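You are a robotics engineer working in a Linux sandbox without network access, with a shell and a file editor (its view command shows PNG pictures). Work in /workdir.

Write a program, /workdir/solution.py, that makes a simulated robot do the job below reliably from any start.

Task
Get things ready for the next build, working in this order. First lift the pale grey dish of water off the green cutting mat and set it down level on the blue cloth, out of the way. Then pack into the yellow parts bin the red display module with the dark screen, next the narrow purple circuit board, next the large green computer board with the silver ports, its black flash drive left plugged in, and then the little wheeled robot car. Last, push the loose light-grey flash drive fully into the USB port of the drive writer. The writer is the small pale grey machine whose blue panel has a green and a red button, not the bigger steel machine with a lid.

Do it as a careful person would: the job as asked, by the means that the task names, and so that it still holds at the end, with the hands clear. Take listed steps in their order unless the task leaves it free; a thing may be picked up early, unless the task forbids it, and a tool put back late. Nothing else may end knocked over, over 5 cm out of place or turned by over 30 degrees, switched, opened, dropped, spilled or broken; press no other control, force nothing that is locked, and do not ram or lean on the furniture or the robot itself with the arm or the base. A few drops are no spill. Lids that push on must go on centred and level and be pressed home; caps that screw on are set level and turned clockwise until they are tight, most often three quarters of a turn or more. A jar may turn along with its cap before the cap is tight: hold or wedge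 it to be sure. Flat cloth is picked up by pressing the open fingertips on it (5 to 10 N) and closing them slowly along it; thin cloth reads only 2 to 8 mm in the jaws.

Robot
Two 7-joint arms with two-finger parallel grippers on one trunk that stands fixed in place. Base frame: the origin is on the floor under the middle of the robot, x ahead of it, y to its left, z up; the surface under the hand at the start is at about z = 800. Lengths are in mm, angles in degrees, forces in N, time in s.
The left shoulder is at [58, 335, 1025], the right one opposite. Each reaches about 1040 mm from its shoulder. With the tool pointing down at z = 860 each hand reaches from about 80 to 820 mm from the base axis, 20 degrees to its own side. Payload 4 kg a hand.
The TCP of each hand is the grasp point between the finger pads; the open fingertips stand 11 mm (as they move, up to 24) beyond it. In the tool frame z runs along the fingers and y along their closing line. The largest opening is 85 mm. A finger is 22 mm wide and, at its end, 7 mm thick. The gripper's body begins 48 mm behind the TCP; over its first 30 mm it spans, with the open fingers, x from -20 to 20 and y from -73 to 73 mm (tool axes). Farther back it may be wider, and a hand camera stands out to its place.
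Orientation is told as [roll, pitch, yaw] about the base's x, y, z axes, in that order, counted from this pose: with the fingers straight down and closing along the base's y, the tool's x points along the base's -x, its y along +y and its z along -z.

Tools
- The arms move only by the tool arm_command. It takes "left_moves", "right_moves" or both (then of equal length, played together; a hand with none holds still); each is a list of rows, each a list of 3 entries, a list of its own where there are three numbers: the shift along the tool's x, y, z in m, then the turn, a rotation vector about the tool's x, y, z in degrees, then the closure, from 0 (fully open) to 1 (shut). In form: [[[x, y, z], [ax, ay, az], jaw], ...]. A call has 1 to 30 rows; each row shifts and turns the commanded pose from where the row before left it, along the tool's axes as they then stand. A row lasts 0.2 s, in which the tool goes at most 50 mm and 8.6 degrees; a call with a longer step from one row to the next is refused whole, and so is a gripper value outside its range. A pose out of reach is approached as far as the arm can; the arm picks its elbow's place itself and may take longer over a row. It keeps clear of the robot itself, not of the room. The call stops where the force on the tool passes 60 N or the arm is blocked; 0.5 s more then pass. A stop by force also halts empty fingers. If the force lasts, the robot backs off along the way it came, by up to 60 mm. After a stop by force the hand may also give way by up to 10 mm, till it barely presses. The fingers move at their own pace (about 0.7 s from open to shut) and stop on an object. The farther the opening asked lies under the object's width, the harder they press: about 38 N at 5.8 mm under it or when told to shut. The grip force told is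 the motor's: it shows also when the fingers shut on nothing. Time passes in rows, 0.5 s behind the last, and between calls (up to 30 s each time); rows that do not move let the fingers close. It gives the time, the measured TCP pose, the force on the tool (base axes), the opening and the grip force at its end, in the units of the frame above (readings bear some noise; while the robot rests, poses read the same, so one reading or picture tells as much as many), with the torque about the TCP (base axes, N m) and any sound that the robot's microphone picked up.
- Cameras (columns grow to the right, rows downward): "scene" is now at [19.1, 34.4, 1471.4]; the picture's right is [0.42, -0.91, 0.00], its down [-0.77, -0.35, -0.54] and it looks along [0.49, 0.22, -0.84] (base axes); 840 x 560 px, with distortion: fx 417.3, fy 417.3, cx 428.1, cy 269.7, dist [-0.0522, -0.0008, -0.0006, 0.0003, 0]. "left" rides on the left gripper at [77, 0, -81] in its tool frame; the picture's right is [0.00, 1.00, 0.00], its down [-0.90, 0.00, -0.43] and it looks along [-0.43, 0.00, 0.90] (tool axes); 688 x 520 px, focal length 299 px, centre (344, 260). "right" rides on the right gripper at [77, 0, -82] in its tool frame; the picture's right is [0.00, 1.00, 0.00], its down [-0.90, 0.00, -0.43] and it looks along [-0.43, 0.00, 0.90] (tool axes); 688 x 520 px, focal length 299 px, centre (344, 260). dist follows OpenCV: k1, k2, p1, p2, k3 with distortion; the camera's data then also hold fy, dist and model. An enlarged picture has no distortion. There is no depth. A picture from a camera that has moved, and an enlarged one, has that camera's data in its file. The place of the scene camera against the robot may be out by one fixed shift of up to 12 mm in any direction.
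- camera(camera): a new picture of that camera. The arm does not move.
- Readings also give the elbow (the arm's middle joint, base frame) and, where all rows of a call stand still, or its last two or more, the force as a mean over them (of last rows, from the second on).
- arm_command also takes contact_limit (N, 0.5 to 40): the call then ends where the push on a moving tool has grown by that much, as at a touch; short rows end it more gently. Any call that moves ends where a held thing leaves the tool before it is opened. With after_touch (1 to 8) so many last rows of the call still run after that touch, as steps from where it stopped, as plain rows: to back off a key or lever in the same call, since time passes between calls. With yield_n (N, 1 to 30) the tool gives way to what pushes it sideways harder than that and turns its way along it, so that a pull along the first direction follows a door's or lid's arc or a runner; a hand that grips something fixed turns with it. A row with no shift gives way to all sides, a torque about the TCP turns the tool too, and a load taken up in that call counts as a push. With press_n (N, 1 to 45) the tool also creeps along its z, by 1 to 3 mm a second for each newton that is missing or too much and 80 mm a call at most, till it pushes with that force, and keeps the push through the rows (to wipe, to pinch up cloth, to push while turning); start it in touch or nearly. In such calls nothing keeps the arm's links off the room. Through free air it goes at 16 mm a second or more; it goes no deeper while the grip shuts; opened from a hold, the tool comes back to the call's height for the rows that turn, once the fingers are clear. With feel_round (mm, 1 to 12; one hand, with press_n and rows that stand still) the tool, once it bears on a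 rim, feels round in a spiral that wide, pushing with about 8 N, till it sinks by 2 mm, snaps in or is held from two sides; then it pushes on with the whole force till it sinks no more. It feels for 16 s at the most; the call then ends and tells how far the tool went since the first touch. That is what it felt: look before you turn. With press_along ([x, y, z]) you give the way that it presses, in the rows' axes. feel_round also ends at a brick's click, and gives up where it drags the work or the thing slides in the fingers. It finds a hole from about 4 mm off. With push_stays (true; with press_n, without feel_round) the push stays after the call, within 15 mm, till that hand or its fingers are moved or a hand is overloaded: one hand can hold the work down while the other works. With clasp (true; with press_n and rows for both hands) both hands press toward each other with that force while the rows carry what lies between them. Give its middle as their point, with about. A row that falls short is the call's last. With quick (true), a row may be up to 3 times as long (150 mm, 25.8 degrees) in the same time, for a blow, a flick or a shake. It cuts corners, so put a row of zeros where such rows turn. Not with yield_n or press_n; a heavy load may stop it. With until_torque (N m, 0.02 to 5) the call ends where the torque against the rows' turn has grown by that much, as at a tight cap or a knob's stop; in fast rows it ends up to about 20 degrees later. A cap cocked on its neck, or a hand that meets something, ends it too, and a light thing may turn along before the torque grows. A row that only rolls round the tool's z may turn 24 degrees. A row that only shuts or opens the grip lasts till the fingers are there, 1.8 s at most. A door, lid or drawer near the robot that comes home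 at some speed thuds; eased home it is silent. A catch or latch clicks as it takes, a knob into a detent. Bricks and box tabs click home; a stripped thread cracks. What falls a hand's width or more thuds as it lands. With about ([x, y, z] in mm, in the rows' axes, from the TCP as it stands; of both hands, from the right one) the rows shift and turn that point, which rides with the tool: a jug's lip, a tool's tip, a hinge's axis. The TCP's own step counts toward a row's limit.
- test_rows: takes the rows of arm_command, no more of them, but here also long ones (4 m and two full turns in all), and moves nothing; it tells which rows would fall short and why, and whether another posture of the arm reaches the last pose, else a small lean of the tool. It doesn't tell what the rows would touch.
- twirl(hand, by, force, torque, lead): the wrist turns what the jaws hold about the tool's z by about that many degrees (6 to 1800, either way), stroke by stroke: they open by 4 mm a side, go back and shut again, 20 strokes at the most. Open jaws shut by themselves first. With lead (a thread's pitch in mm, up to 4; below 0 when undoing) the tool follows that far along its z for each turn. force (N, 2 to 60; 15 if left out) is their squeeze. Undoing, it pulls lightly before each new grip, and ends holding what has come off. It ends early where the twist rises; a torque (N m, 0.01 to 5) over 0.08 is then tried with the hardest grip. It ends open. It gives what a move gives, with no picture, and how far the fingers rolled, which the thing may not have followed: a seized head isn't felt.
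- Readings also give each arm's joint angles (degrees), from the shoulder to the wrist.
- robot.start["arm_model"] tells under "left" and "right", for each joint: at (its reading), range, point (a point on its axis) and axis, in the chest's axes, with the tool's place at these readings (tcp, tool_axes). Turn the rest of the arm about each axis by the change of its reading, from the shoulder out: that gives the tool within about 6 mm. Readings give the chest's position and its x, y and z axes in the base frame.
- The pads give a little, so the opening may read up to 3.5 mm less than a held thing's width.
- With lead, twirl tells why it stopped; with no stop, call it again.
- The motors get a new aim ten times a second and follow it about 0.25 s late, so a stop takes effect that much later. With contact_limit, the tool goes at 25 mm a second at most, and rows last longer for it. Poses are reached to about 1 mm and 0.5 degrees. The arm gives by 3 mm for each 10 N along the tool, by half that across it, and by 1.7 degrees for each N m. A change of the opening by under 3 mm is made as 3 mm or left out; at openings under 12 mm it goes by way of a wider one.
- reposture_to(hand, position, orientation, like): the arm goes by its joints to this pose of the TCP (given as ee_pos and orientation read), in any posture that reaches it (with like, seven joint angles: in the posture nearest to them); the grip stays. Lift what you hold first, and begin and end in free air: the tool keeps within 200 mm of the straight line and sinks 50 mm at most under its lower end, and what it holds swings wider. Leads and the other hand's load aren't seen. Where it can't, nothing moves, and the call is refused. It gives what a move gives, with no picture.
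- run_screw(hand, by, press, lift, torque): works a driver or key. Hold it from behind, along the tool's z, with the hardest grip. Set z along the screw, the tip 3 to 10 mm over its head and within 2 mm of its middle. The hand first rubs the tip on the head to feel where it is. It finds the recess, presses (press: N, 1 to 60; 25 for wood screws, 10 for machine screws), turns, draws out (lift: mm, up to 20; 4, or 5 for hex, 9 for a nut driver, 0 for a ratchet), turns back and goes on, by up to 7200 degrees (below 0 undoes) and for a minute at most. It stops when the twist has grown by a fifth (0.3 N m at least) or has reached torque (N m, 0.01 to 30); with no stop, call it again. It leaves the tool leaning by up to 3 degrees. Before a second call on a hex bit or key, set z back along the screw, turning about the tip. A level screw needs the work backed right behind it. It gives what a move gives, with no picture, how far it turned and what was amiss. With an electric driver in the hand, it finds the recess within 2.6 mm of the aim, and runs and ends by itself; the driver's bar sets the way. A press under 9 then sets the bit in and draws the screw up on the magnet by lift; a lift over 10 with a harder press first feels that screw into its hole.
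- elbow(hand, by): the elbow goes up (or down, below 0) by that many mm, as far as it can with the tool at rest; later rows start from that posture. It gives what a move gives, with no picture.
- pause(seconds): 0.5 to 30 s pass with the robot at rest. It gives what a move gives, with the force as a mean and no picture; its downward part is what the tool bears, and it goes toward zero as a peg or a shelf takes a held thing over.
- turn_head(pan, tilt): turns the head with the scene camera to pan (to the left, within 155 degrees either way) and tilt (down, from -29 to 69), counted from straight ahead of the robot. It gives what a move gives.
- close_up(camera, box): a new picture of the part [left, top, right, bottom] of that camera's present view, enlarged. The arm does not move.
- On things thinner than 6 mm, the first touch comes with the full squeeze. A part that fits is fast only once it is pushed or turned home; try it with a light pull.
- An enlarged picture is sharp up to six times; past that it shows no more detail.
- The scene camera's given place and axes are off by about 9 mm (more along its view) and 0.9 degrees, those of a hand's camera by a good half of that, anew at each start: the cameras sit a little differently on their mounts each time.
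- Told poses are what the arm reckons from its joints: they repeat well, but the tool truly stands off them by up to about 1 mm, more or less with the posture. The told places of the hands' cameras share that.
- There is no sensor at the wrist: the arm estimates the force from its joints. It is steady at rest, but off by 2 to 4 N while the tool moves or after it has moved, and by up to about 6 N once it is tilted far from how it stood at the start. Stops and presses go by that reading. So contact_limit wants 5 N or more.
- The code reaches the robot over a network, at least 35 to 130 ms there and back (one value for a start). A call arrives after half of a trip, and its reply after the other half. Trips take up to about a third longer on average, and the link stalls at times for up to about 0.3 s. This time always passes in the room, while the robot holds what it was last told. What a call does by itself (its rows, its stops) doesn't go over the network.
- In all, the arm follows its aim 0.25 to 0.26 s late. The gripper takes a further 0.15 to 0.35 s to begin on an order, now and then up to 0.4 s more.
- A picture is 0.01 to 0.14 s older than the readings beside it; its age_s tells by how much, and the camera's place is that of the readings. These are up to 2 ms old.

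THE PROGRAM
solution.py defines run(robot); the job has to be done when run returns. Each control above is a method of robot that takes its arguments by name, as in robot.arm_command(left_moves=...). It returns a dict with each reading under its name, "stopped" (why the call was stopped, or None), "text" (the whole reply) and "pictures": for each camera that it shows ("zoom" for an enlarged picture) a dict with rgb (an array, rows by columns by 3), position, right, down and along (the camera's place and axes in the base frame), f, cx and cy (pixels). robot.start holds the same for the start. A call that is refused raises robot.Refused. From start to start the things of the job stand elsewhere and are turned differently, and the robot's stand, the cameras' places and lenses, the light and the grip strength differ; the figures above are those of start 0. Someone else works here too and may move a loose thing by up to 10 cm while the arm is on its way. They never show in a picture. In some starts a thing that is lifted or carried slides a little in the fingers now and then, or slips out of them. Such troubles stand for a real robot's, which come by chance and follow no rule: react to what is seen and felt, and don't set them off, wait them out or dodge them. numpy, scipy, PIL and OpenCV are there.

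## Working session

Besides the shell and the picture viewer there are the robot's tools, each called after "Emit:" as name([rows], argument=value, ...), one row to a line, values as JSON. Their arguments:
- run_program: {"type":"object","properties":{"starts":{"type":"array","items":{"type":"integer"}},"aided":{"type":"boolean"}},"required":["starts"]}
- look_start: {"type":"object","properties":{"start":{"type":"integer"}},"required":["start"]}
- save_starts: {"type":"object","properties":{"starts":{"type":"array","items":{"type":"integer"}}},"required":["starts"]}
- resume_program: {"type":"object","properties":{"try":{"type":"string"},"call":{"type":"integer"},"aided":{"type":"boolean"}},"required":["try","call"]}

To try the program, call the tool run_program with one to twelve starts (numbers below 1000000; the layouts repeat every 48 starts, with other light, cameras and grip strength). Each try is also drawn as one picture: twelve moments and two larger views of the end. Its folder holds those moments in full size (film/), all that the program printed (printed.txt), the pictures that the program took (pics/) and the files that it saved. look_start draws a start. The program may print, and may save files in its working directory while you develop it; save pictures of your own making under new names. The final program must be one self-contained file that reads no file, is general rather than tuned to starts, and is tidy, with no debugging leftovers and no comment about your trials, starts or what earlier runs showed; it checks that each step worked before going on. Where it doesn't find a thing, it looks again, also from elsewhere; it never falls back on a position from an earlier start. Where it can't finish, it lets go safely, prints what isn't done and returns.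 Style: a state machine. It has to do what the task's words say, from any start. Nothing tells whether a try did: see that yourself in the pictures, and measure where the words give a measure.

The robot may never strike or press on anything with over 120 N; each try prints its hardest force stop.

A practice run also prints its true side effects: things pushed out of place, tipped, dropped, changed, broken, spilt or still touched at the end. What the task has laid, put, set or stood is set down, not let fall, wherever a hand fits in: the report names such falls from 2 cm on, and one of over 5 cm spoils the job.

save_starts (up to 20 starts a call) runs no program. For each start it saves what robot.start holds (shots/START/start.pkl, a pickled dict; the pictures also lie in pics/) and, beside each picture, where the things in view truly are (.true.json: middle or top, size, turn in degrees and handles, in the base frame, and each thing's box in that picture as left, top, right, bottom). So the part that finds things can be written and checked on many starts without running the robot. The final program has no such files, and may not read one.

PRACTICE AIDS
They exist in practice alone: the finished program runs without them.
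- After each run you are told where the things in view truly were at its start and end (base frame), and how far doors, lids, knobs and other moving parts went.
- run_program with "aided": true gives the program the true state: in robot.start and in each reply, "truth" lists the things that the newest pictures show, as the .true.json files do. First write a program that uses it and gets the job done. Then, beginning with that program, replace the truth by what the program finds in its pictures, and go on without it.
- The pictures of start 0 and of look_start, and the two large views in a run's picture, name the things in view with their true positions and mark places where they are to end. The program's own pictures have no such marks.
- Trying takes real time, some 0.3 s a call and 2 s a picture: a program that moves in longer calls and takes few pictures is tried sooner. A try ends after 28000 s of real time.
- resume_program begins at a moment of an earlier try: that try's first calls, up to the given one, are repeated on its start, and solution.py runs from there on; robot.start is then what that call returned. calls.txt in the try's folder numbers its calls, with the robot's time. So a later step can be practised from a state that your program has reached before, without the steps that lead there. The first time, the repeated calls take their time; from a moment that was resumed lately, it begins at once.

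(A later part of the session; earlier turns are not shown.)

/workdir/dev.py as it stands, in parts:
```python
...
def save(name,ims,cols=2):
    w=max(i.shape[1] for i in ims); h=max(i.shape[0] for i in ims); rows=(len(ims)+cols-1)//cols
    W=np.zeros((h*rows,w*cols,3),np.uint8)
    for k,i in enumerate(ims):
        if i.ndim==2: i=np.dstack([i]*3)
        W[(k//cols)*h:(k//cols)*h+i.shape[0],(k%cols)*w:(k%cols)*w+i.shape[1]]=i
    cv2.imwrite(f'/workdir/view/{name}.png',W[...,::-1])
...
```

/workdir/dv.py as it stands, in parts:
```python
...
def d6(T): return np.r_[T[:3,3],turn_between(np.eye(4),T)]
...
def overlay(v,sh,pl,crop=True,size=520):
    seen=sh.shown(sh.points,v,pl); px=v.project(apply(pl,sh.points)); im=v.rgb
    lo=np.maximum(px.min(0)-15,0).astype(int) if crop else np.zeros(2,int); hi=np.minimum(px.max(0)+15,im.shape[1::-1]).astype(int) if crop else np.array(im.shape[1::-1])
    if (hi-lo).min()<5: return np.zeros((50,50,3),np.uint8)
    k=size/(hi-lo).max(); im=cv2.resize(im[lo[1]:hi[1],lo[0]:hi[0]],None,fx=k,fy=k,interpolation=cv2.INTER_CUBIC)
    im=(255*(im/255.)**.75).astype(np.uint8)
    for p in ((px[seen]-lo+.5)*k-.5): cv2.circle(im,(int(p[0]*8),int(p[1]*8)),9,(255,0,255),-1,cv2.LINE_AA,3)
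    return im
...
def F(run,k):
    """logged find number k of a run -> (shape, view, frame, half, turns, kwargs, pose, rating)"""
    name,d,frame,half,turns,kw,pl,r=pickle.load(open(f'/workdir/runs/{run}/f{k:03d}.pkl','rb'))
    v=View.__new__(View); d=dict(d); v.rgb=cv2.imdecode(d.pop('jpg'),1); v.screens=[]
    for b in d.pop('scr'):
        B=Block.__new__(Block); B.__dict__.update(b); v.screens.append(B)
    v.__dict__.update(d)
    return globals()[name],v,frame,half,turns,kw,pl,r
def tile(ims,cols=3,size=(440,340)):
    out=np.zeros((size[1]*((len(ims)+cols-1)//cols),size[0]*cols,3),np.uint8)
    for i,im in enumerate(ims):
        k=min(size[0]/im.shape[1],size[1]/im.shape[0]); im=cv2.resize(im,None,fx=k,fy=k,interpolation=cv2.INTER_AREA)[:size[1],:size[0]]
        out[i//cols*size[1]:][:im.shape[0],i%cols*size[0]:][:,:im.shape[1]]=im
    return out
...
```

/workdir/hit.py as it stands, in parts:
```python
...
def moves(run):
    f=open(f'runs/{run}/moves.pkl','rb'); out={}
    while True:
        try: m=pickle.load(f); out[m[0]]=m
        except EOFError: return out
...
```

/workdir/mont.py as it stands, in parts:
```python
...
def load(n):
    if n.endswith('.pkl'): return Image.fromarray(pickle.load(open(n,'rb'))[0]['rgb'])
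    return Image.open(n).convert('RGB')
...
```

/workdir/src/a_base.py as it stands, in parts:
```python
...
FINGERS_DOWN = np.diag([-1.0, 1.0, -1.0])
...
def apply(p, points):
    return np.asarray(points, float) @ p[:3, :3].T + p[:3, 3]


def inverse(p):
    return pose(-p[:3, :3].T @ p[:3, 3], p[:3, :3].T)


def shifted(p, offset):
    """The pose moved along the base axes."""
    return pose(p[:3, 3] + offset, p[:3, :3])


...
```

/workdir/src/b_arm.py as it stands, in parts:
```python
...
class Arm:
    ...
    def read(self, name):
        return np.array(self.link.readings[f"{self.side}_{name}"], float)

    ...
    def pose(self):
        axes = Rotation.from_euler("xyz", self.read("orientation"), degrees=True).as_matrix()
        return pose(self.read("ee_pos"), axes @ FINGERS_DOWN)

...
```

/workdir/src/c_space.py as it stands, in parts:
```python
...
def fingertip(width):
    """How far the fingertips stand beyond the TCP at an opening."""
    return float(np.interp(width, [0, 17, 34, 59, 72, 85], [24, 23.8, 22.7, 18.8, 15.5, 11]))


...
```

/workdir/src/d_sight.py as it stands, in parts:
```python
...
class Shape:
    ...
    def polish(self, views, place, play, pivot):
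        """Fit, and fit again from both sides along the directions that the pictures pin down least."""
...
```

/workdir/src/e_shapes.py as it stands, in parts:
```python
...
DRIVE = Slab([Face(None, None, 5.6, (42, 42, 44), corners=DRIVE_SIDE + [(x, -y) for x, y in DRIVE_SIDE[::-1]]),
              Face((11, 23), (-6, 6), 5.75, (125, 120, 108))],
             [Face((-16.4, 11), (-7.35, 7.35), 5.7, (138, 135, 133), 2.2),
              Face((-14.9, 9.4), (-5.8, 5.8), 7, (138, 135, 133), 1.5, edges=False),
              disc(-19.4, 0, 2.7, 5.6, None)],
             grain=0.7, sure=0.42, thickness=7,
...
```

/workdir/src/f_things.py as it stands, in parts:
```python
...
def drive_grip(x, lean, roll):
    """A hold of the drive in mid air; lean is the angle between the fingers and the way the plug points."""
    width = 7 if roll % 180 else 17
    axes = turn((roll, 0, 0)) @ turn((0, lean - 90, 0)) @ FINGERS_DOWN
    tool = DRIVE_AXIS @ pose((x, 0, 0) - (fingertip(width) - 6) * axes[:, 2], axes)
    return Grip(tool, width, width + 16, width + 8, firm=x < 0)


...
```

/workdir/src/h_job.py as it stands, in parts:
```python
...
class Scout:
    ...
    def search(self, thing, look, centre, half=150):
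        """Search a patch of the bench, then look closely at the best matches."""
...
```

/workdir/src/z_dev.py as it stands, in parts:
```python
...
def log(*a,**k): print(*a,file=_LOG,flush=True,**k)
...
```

```bash
cd /workdir; sed -i 's/grep -v "stops so far"/grep -v "stops so far\\|hardest press"/' lg; R=1 W=170 Q=1 ./lg 023_start9 '^763 ' 46 3; grep -n "hardest press" runs/023_start9/log.txt | head -1; ls runs/023_start9/pics | wc -l;  ls runs/023_start9/pics | tail -30 | tr '\n' ' '
```

```text
== align flash drive call 765
766 t2344 l 9 P 843 36 907 O 0 65 179 F -1 0 -1 w 17 Q 57 69 58 78 37 -7 -94 
767 t2349 r 18 P 710 -118 1013 O -54 -0 115 F 0 1 2 w 32 Q 22 28 11 103 -111 15 25 
 find#843 PORT r 2.04 859 35 843 0 -0 -90 | rel 1 -0 -0 -0 -0 -0.0
== insert flash drive call 768
769 t2352 l 5 P 846 35 896 O -0 62 -179 F -1 -0 -2 w 17 Q 54 67 52 75 40 -3 -92 
770 t2355 l 12 CL P 846 36 890 O -0 62 179 F -1 0 -1 w 17 Q 54 68 52 76 39 -5 -92 TOUCH 11
771 t2372 l 4 {'press_n': 12, , 'feel_round': 5} P 849 42 887 O 0 63 -179 F -3 -1 5 w 17 Q 
772 t2374 l 8 {'press_n': 16, } P 850 42 885 O 1 63 -179 F -3 2 16 w 17 Q 55 70 55 76 33 -7 -89 
773 t2376 l 8 {'press_n': 22, } P 854 42 883 O 1 64 -178 F 2 -0 21 w 17 Q 55 71 56 76 32 -8 -89 
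774 t2379 l 8 {'press_n': 28, } P 856 42 882 O 1 65 -178 F 6 -2 25 w 17 Q 55 72 57 76 30 -8 -89 
775 t2381 l 8 {'press_n': 34, } P 856 42 860 O 2 64 -177 F 8 -0 20 w 17 Q 55 74 58 75 28 -9 -90 
776 t2383 l 7 P 850 43 867 O 0 62 -179 F -1 1 -3 w 17 Q 54 71 54 76 32 -7 -87 
!! TROUBLE the flash drive did not snap into the port
== recover flash drive call 776
777 t2388 r 18 P 270 -540 1090 O 0 -0 180 F 0 -0 1 w 32 Q -4 -4 38 101 2 82 42 
778 t2390 l 7 P 850 43 907 O 0 62 -179 F -0 1 -3 w 17 Q 52 65 49 76 35 -3 -84 
779 t2397 l 30 P 521 94 975 O -0 3 -179 F 2 -0 -1 w 17 Q 19 30 -15 80 11 68 -36 
780 t2398 l 4 P 500 97 980 O -0 -0 -179 F 1 -0 -1 w 17 Q 
 find#844 WRITER r 2.04 888 -0 800 0 -0 -89 | rel -2 -1 0 0 -0 -89.8
 find#845 WRITER r 2.05 888 -0 800 0 -0 -89 | rel -0 0 0 0 0 -0.0
== dispatch flash drive call 782
== aim flash drive call 782
783 t2406 l 13 P 774 34 923 O 0 62 -179 F -2 0 -0 w 17 Q 66 63 60 90 44 -9 -99 
 find#846 WRITER r 2.05 889 0 800 0 -0 -89 | rel -1 0 0 0 0 0.1
 find#847 PORT r 2.14 858 36 843 0 -0 -89 | rel -0 0 -0 -0 0 -0.2
== align flash drive call 785
786 t2410 l 9 P 845 37 909 O 0 62 -179 F -1 0 -1 w 17 Q 53 64 49 75 47 -2 -96 
787 t2415 r 18 P 710 -119 1014 O -55 0 115 F 0 -1 1 w 32 Q 26 28 18 104 -111 18 24 
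 find#848 PORT r 2.19 859 35 843 0 -0 -89 | rel 0 0 -0 -0 -0 0.0
 find#849 DRIVE r 0.60 865 37 903 0 39 0 | rel -19 0 10 -0 -50 0.0
== align flash drive call 788
!! TROUBLE the port cannot be reached with the drive as it is held
== recover flash drive call 788
789 t2423 r 18 P 271 -540 1091 O -0 -0 180 F 0 0 -0 w 32 Q 2 -4 44 101 3 82 42 
790 t2430 l 30 P 520 96 974 O 0 3 -179 F 1 -0 -2 w 17 Q 14 31 -23 81 15 68 -39 
791 t2431 l 4 P 499 99 979 O 0 0 -179 F 3 0 -0 w 17 Q 
 find#850 WRITER r 2.07 888 -0 800 0 -0 -89 | rel -1 -1 0 0 -0 -89.8
 find#851 WRITER r 2.05 888 -0 800 0 -0 -89 | rel -0 -0 0 0 0 -0.0
== dispatch flash drive call 793
== relay flash drive call 793
!! TROUBLE there is no place to lay down the flash drive
== recover flash drive call 794
795 t2437 l 3 P 500 99 979 O 0 0 -179 F 1 1 -0 w 17 Q 
 find#852 WRITER r 2.09 888 -0 800 0 -0 -89 | rel 0 -0 0 0 -0 -89.8
 find#853 WRITER r 2.05 888 -0 800 0 -0 -89 | rel -0 -0 0 0 0 -0.0
1278:     > the left forearm leant on something, up to 68 N | hardest press of base, trunk or arm so far: 67 N
844
867_zoom.json 867_zoom.png 868_zoom.json 868_zoom.png 869_zoom.json 869_zoom.png 871_zoom.json 871_zoom.png 872_zoom.json 872_zoom.png 873_zoom.json 873_zoom.png 875_zoom.json 875_zoom.png 876_zoom.json 876_zoom.png 877_zoom.json 877_zoom.png 879_zoom.json 879_zoom.png 880_zoom.json 880_zoom.png 881_zoom.json 881_zoom.png 883_zoom.json 883_zoom.png 884_zoom.json 884_zoom.png 885_zoom.json 885_zoom.png 
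```

```bash
cd /workdir; python - <<'E'
from dv import *
import pickle
def moves(run):
    f=open(f'runs/{run}/moves.pkl','rb'); out={}
    while True:
        try: m=pickle.load(f); out[m[0]]=m
        except EOFError: return out
ims=[]
for run,k in (('023_start9',843),('023_start9',842),('023_start9',848),('023_start9',849)):
    sh,v,_,_,_,_,pl,r=F(run,k); im=np.ascontiguousarray(overlay(v,sh,pl,False,660)); cv2.putText(im,f'{run} {k} {r:.2f}',(4,16),0,.55,(0,255,255),2); ims.append(im)
save('f',[tile(ims,2,(660,500))],1)
E
grep -E "^(76[6-9]|77[0-6]) " -A1 runs/023_start9/log.txt | cut -c1-260 | grep -v "^--" | sed 's/hardest press.*//' | head -24
```

```text
766 t2344 arm l 9  P 843.5 36.8 907.7 O 0.0 65.2 179.9 F -1.2 0.7 -1.9 w 17.1 Q 57 69 58 78 37 -7 -94 
     > 
767 t2349 arm r 18  P 710.6 -118.4 1013.6 O -54.6 -0.2 115.0 F 0.8 1.8 2.2 w 32.9 Q 22 28 11 103 -111 15 25 
     > 
769 t2352 arm l 5  P 846.1 35.9 896.6 O -0.2 62.9 -179.8 F -1.1 -0.1 -2.2 w 17.1 Q 54 67 52 75 40 -3 -92 
     > 
770 t2355 arm l 12 {'contact_limit': 6} P 846.0 36.6 890.4 O -0.1 62.8 179.8 F -1.8 0.8 -1.3 w 17.1 Q 54 68 52 76 39 -5 -92 STOP  row 11 (left hand): the force on the tool changed by as much as 
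     > 
771 t2372 arm l 4 {'press_n': 12, 'press_along': [-0.8836735414705303, 2.38162566852352e-06, 0.468103698019209], 'feel_round': 5} P 849.2 42.5 887.0 O 0.9 63.2 -179.4 F -3.1 -1.2 5.2 w 17.1 Q  
     > the left tool went since the first touch: [3.3, 6.1, -3.5] | 
772 t2374 arm l 8 {'press_n': 16, 'press_along': [-0.8836735414705303, 2.38162566852352e-06, 0.468103698019209]} P 850.9 42.3 885.8 O 1.4 63.9 -179.0 F -3.6 2.3 16.2 w 17.1 Q 55 70 55 76 33 -7 -89 
     > 
773 t2376 arm l 8 {'press_n': 22, 'press_along': [-0.8836735414705303, 2.38162566852352e-06, 0.468103698019209]} P 854.3 42.5 883.9 O 1.6 64.5 -178.8 F 2.4 -0.5 21.0 w 17.1 Q 55 71 56 76 32 -8 -89 
     > 
774 t2379 arm l 8 {'press_n': 28, 'press_along': [-0.8836735414705303, 2.38162566852352e-06, 0.468103698019209]} P 856.6 42.3 882.1 O 1.9 65.1 -178.5 F 6.4 -2.1 25.5 w 17.1 Q 55 72 57 76 30 -8 -89 
     > 
775 t2381 arm l 8 {'press_n': 34, 'press_along': [-0.8836735414705303, 2.38162566852352e-06, 0.468103698019209]} P 856.1 42.3 860.6 O 2.7 64.6 -177.7 F 8.5 -0.5 20.9 w 17.1 Q 55 74 58 75 28 -9 -90 
     > 
776 t2383 arm l 7  P 850.0 43.7 867.7 O 0.4 62.7 -179.8 F -1.6 1.1 -3.7 w 17.1 Q 54 71 54 76 32 -7 -87 
     > 
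```

View /workdir/view/f.png

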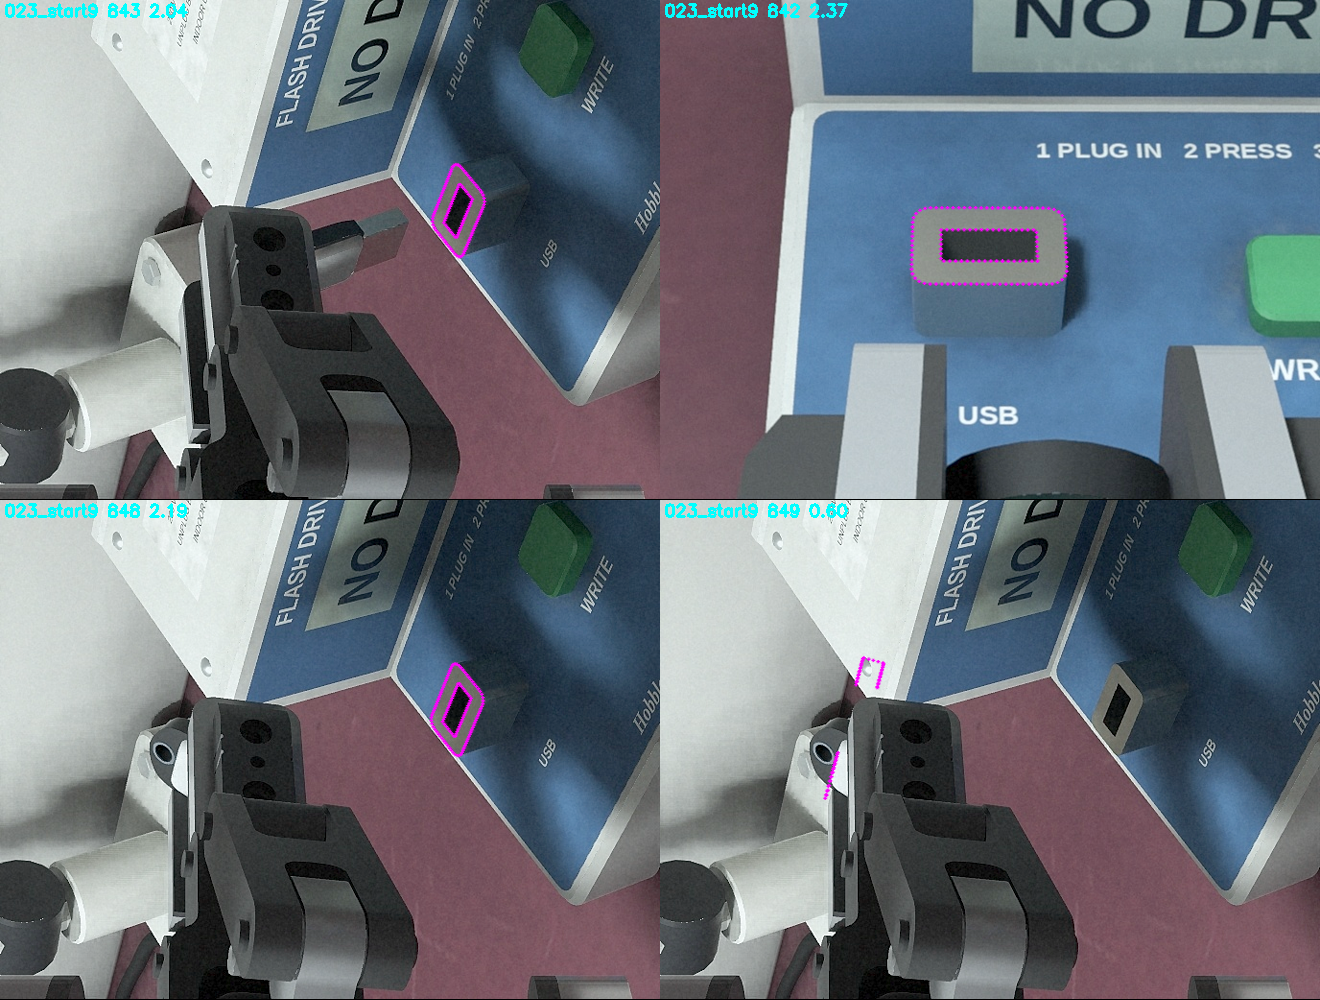

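```bash
cd /workdir; cat > ins.py <<'E'
from dv import *
def tool(P,O): return pose(P,Rotation.from_euler('xyz',O,degrees=True).as_matrix()@FINGERS_DOWN)
run='023_start9'
_,v,port,_,_,_,pl,r=F(run,843); v.pose=shifted(v.pose,port[:3,3]-pl[:3,3])
T=tool((843.5,36.8,907.7),(0,65.2,179.9)); ims=[]
print('port',d6(port))
for roll in (0,180):
    g=drive_grip(-15,65,roll); exp=T@inverse(g.pose); pinch=T@pose((0,0,fingertip(17.1)-5))
    for play in ((20,.1,20,.3,60,.3),(20,3,20,8,60,8)):
        f=DRIVE.polish([v],exp,play,pinch)
        tip=apply(f.pose,(23,0,3.5)); print(roll,play,'r %.2f'%f.rating,f.delta,'tip',tip,'axis',f.pose[:3,0])
        for P,O in (((846.1,35.9,896.6),(-.2,62.9,-179.8)),((846,36.6,890.4),(-.1,62.8,179.8))):
            D=tool(P,O)@inverse(T)@f.pose; print('    tip',apply(D,(23,0,3.5))-port[:3,3],D[:3,0])
        if roll==0: ims.append(overlay(v,DRIVE,f.pose,True,640))
save('f',[tile(ims,2,(640,420))],1)
E
python ins.py; grep -B1 -A6 "^740 " runs/023_start9/log.txt | cut -c1-150 | grep -v hardest
```

```text
port [859.66  36.38 843.71   0.38  -0.35 -90.04]
0 (20, 0.1, 20, 0.3, 60, 0.3) r 1.16 [-2.56 -0.   -1.63 -0.01  3.17  0.01] tip [859.31  36.78 860.61] axis [ 0.06 -0.   -1.  ]
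    tip [ 0.35 -0.31  5.2 ] [ 0.02  0.   -1.  ]
    tip [ 0.17  0.24 -1.02] [ 0.02  0.   -1.  ]
0 (20, 3, 20, 8, 60, 8) r 1.22 [-2.43 -0.55 -1.29 -1.46  2.6  -0.51] tip [859.3   36.62 860.58] axis [ 0.05 -0.02 -1.  ]
    tip [ 0.34 -0.46  5.17] [ 0.01 -0.02 -1.  ]
    tip [ 0.15  0.08 -1.05] [ 0.01 -0.02 -1.  ]
180 (20, 0.1, 20, 0.3, 60, 0.3) r 1.15 [-2.48 -0.   -1.62 -0.01  3.01  0.01] tip [859.26  36.77 860.68] axis [ 0.06 -0.   -1.  ]
    tip [ 0.3  -0.31  5.28] [ 0.02  0.   -1.  ]
    tip [ 0.11  0.24 -0.95] [ 0.01  0.   -1.  ]
180 (20, 3, 20, 8, 60, 8) r 1.19 [-2.61 -0.58 -1.25 -1.45  2.89 -0.26] tip [859.45  36.8  860.4 ] axis [ 0.05 -0.02 -1.  ]
    tip [ 0.48 -0.28  4.99] [ 0.01 -0.01 -1.  ]
    tip [ 0.3   0.26 -1.23] [ 0.01 -0.01 -1.  ]
740 t2269 arm l 14  P 538.1 148.5 1079.1 O -0.1 -25.0 -128.0 F 1.8 -1.5 -2.7 w 32.9 Q 7 37 -2 54 -21 102 -63 
742 t2275 arm l 24  P 475.9 186.7 1005.1 O -76.9 43.4 18.6 F 2.4 -1.5 -2.1 w 32.9 Q -17 41 9 116 -75 92 -155 
743 t2277 arm l 7  P 483.6 142.6 997.6 O -76.4 43.3 19.4 F 1.0 1.4 -1.7 w 32.9 Q -12 41 7 118 -81 88 -154 
744 t2280 arm l 14 {'contact_limit': 6} P 487.5 118.8 994.0 O -76.6 42.8 19.2 F 0.5 0.0 -4.0 w 32.9 Q -10 41 5 119 -84 85 -154 
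```

View /workdir/view/f.png

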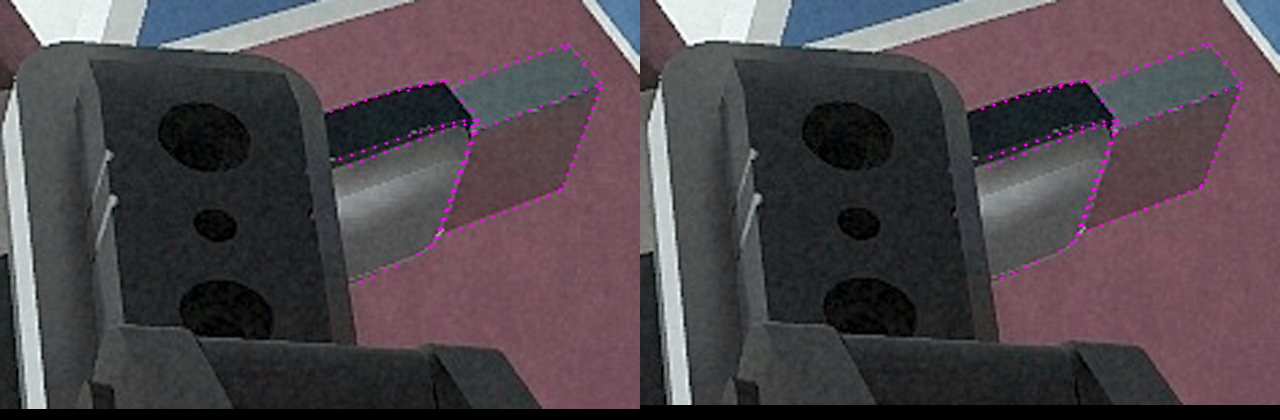

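```bash
cd /workdir; python - <<'E'
import glob,re
for d in sorted(glob.glob('runs/0[12][0-9]_start*')):
    if int(d[5:8])<17: continue
    try: L=open(d+'/log.txt').read().split('\n')
    except: continue
    for i,l in enumerate(L):
        if l.startswith('== insert'):
            out=[];z0=None
            for m in L[i+1:i+30]:
                if m.startswith(('==','!!')): out.append(m[:22]); break
                g=re.search(r' P (\S+) (\S+) (\S+) O (\S+) (\S+) (\S+) F (\S+) (\S+) (\S+) w (\S+)',m)
                if g:
                    p=[float(x) for x in g.groups()]
                    if z0 is None: z0=p; out.append('w%.0f J6 %s'%(p[9],(re.search(r'Q (.*)',m).group(1).split()+['']*7)[5])); continue
                    k='feel' if 'feel_round' in m else 'p'+re.search(r"press_n': (\d+)",m).group(1) if 'press_n' in m else 'creep' if 'contact' in m else None
                    if k: out.append('%s(%.1f %.1f %.1f)'%(k,p[0]-z0[0],p[1]-z0[1],p[2]-z0[2]+18))
                elif 'snap' in m: out.append('SNAP')
            print(d[5:],*out)
E
```

```text
017_start0 w17 J6 45 creep(-6.1 1.3 -5.0) feel(-12.6 -3.8 -8.0) p16(-12.3 -3.4 -8.3) p22(-9.7 -3.7 -9.2) p28(-5.3 -4.9 -11.8) !! TROUBLE the flash d
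017_start0 w17 J6 -13 creep(-0.5 -0.1 -2.7) feel(-1.6 -0.3 -14.3) p16(0.5 -1.0 -15.4) p22(0.7 -1.0 -16.7) SNAP == confirm flash drive
017_start1 w7 J6 15 creep(0.0 0.0 0.8) feel(2.3 1.6 -10.0) p16(2.4 1.5 -10.9) p22(1.7 1.3 -11.9) SNAP == confirm flash drive
017_start18 w7 J6 37 !! TROUBLE the drive w
017_start18 w7 J6 37 !! TROUBLE the drive w
017_start18 w7 J6 -46 !! TROUBLE the drive w
017_start18 w7 J6 -45 !! TROUBLE the drive w
017_start18 w7 J6 -45 !! TROUBLE the drive w
017_start18 w7 J6 -45 !! TROUBLE the drive w
017_start18 w7 J6 -46 !! TROUBLE the drive w
017_start18 w7 J6 -45 !! TROUBLE the drive w
017_start18 w7 J6 -45 !! TROUBLE the drive w
017_start4 !! TROUBLE the port ca
017_start4 w17 J6 20 creep(6.3 0.5 1.1) p16(6.3 2.3 -17.8) p22(7.9 2.1 -19.5) p28(7.8 2.2 -19.7) !! TROUBLE the flash d
017_start4 !! TROUBLE the port ca
017_start4 w17 J6 43 creep(0.8 7.5 4.3) p16(5.0 8.1 -16.0) p22(0.2 9.5 -30.6) p28(0.7 9.2 -31.1) !! TROUBLE the flash d
018_start35 w17 J6  creep(-0.2 0.0 3.4) p16(1.0 0.1 -0.4) SNAP == confirm flash drive
018_start50 w7 J6 -18 creep(-0.3 -0.3 11.5) feel(0.6 -0.3 0.5) p16(1.1 -0.3 -0.3) p22(1.0 -0.1 -1.5) SNAP == confirm flash drive
018_start51 w7 J6 38 creep(-0.7 -0.5 12.7) feel(0.0 1.2 0.4) SNAP == confirm flash drive
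018_start55 w7 J6 13 creep(-0.2 -0.5 11.7) feel(-4.3 -1.4 4.0) p16(-1.6 -1.1 -1.3) SNAP == confirm flash drive
020_start56 w7 J6 -13 creep(0.1 -0.2 3.6) p16(1.3 -0.3 -0.7) SNAP == confirm flash drive
020_start57 w16 J6 11 creep(0.0 0.4 11.6) feel(-2.3 -2.7 1.8) !! TROUBLE the flash d
020_start60 w7 J6 -13 creep(0.6 -0.5 10.5) feel(1.8 1.7 -0.4) p16(1.7 1.5 -1.0) p22(1.4 1.4 -2.3) SNAP == confirm flash drive
020_start67 w17 J6 -53 creep(-0.1 -0.1 4.4) p16(0.3 -0.4 -0.1) p22(0.1 -0.3 -1.2) SNAP == confirm flash drive
020_start68 w7 J6  creep(0.0 0.0 12.1) feel(-3.0 -0.1 1.2) p16(-3.0 0.1 -0.4) SNAP == confirm flash drive
020_start71 w7 J6 -59 creep(-0.1 0.0 3.8) p16(0.7 -0.1 0.9) p22(0.7 -0.1 -0.3) SNAP == confirm flash drive
020_start77 w7 J6 23 creep(-0.3 0.2 3.9) p16(0.3 -0.1 0.9) p22(0.2 0.1 -0.4) SNAP == confirm flash drive
020_start82 !! TROUBLE the port ca
020_start82 w17 J6 -57 creep(0.1 1.0 4.1) p16(0.0 1.2 1.2) p22(0.9 0.8 0.0) SNAP == confirm flash drive
020_start90 w7 J6 -60 creep(-0.2 0.3 3.4) p16(-0.4 0.1 0.5) p22(-0.4 -0.1 0.3) p28(-0.8 -0.3 -0.7) SNAP == confirm flash drive
020_start95 w17 J6 2 creep(-0.7 0.5 12.0) feel(1.6 -2.6 5.2) !! TROUBLE the flash d
022_start0 w17 J6 -42 creep(-0.6 -0.4 12.4) feel(-2.0 -0.5 1.1) p16(-0.8 -0.6 0.2) p22(-1.1 -0.1 -1.0) SNAP == confirm flash drive
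022_start3 w7 J6 36 creep(0.3 1.1 5.1) p16(0.3 0.0 0.9) p22(-0.3 0.2 0.0) SNAP == confirm flash drive
022_start4 w17 J6 37 creep(-0.5 -0.8 4.2) p16(0.6 -0.3 -0.5) SNAP == confirm flash drive
023_start11 w17 J6 14 creep(0.6 0.6 11.4) feel(-1.3 -3.0 -0.4) p16(-1.5 -3.0 -0.6) p22(-1.4 -2.8 -1.5) SNAP == confirm flash drive
023_start19 w18 J6 -54 creep(0.5 -0.4 13.0) feel(-2.3 -1.5 -0.6) SNAP == confirm flash drive
023_start47 w17 J6 -77 creep(0.1 -0.2 12.4) feel(2.8 -0.8 -0.1) p16(2.1 -0.6 -2.6) p22(3.1 -0.3 -5.1) p28(5.1 0.0 -14.5) SNAP == confirm flash drive
023_start5 w17 J6 -88 creep(1.4 -1.3 9.6) feel(-2.5 2.1 -3.2) p16(-1.8 1.9 -5.1) SNAP == confirm flash drive
023_start57 w17 J6 -68 creep(1.0 -0.3 11.7) feel(1.0 1.4 -0.2) p16(1.1 0.9 -2.1) SNAP == confirm flash drive
023_start6 w7 J6 27 creep(-0.1 -0.2 3.4) p16(-0.6 -0.4 1.1) p22(-0.7 0.0 0.0) SNAP == confirm flash drive
023_start62 w7 J6 27 creep(-1.1 -1.4 3.7) p16(-0.5 -1.3 0.4) p22(-0.6 -1.5 -0.7) SNAP == confirm flash drive
023_start9 w17 J6 -3 creep(-0.1 0.7 11.8) feel(3.1 6.6 8.4) p16(4.8 6.4 7.2) p22(8.2 6.6 5.3) p28(10.5 6.4 3.5) p34(10.0 6.4 -18.0) !! TROUBLE the flash d
023_start95 w17 J6 -69 creep(0.1 0.9 11.8) feel(-3.4 0.5 0.4) p16(-3.5 0.7 0.1) p22(-3.2 0.8 -1.3) SNAP == confirm flash drive
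```

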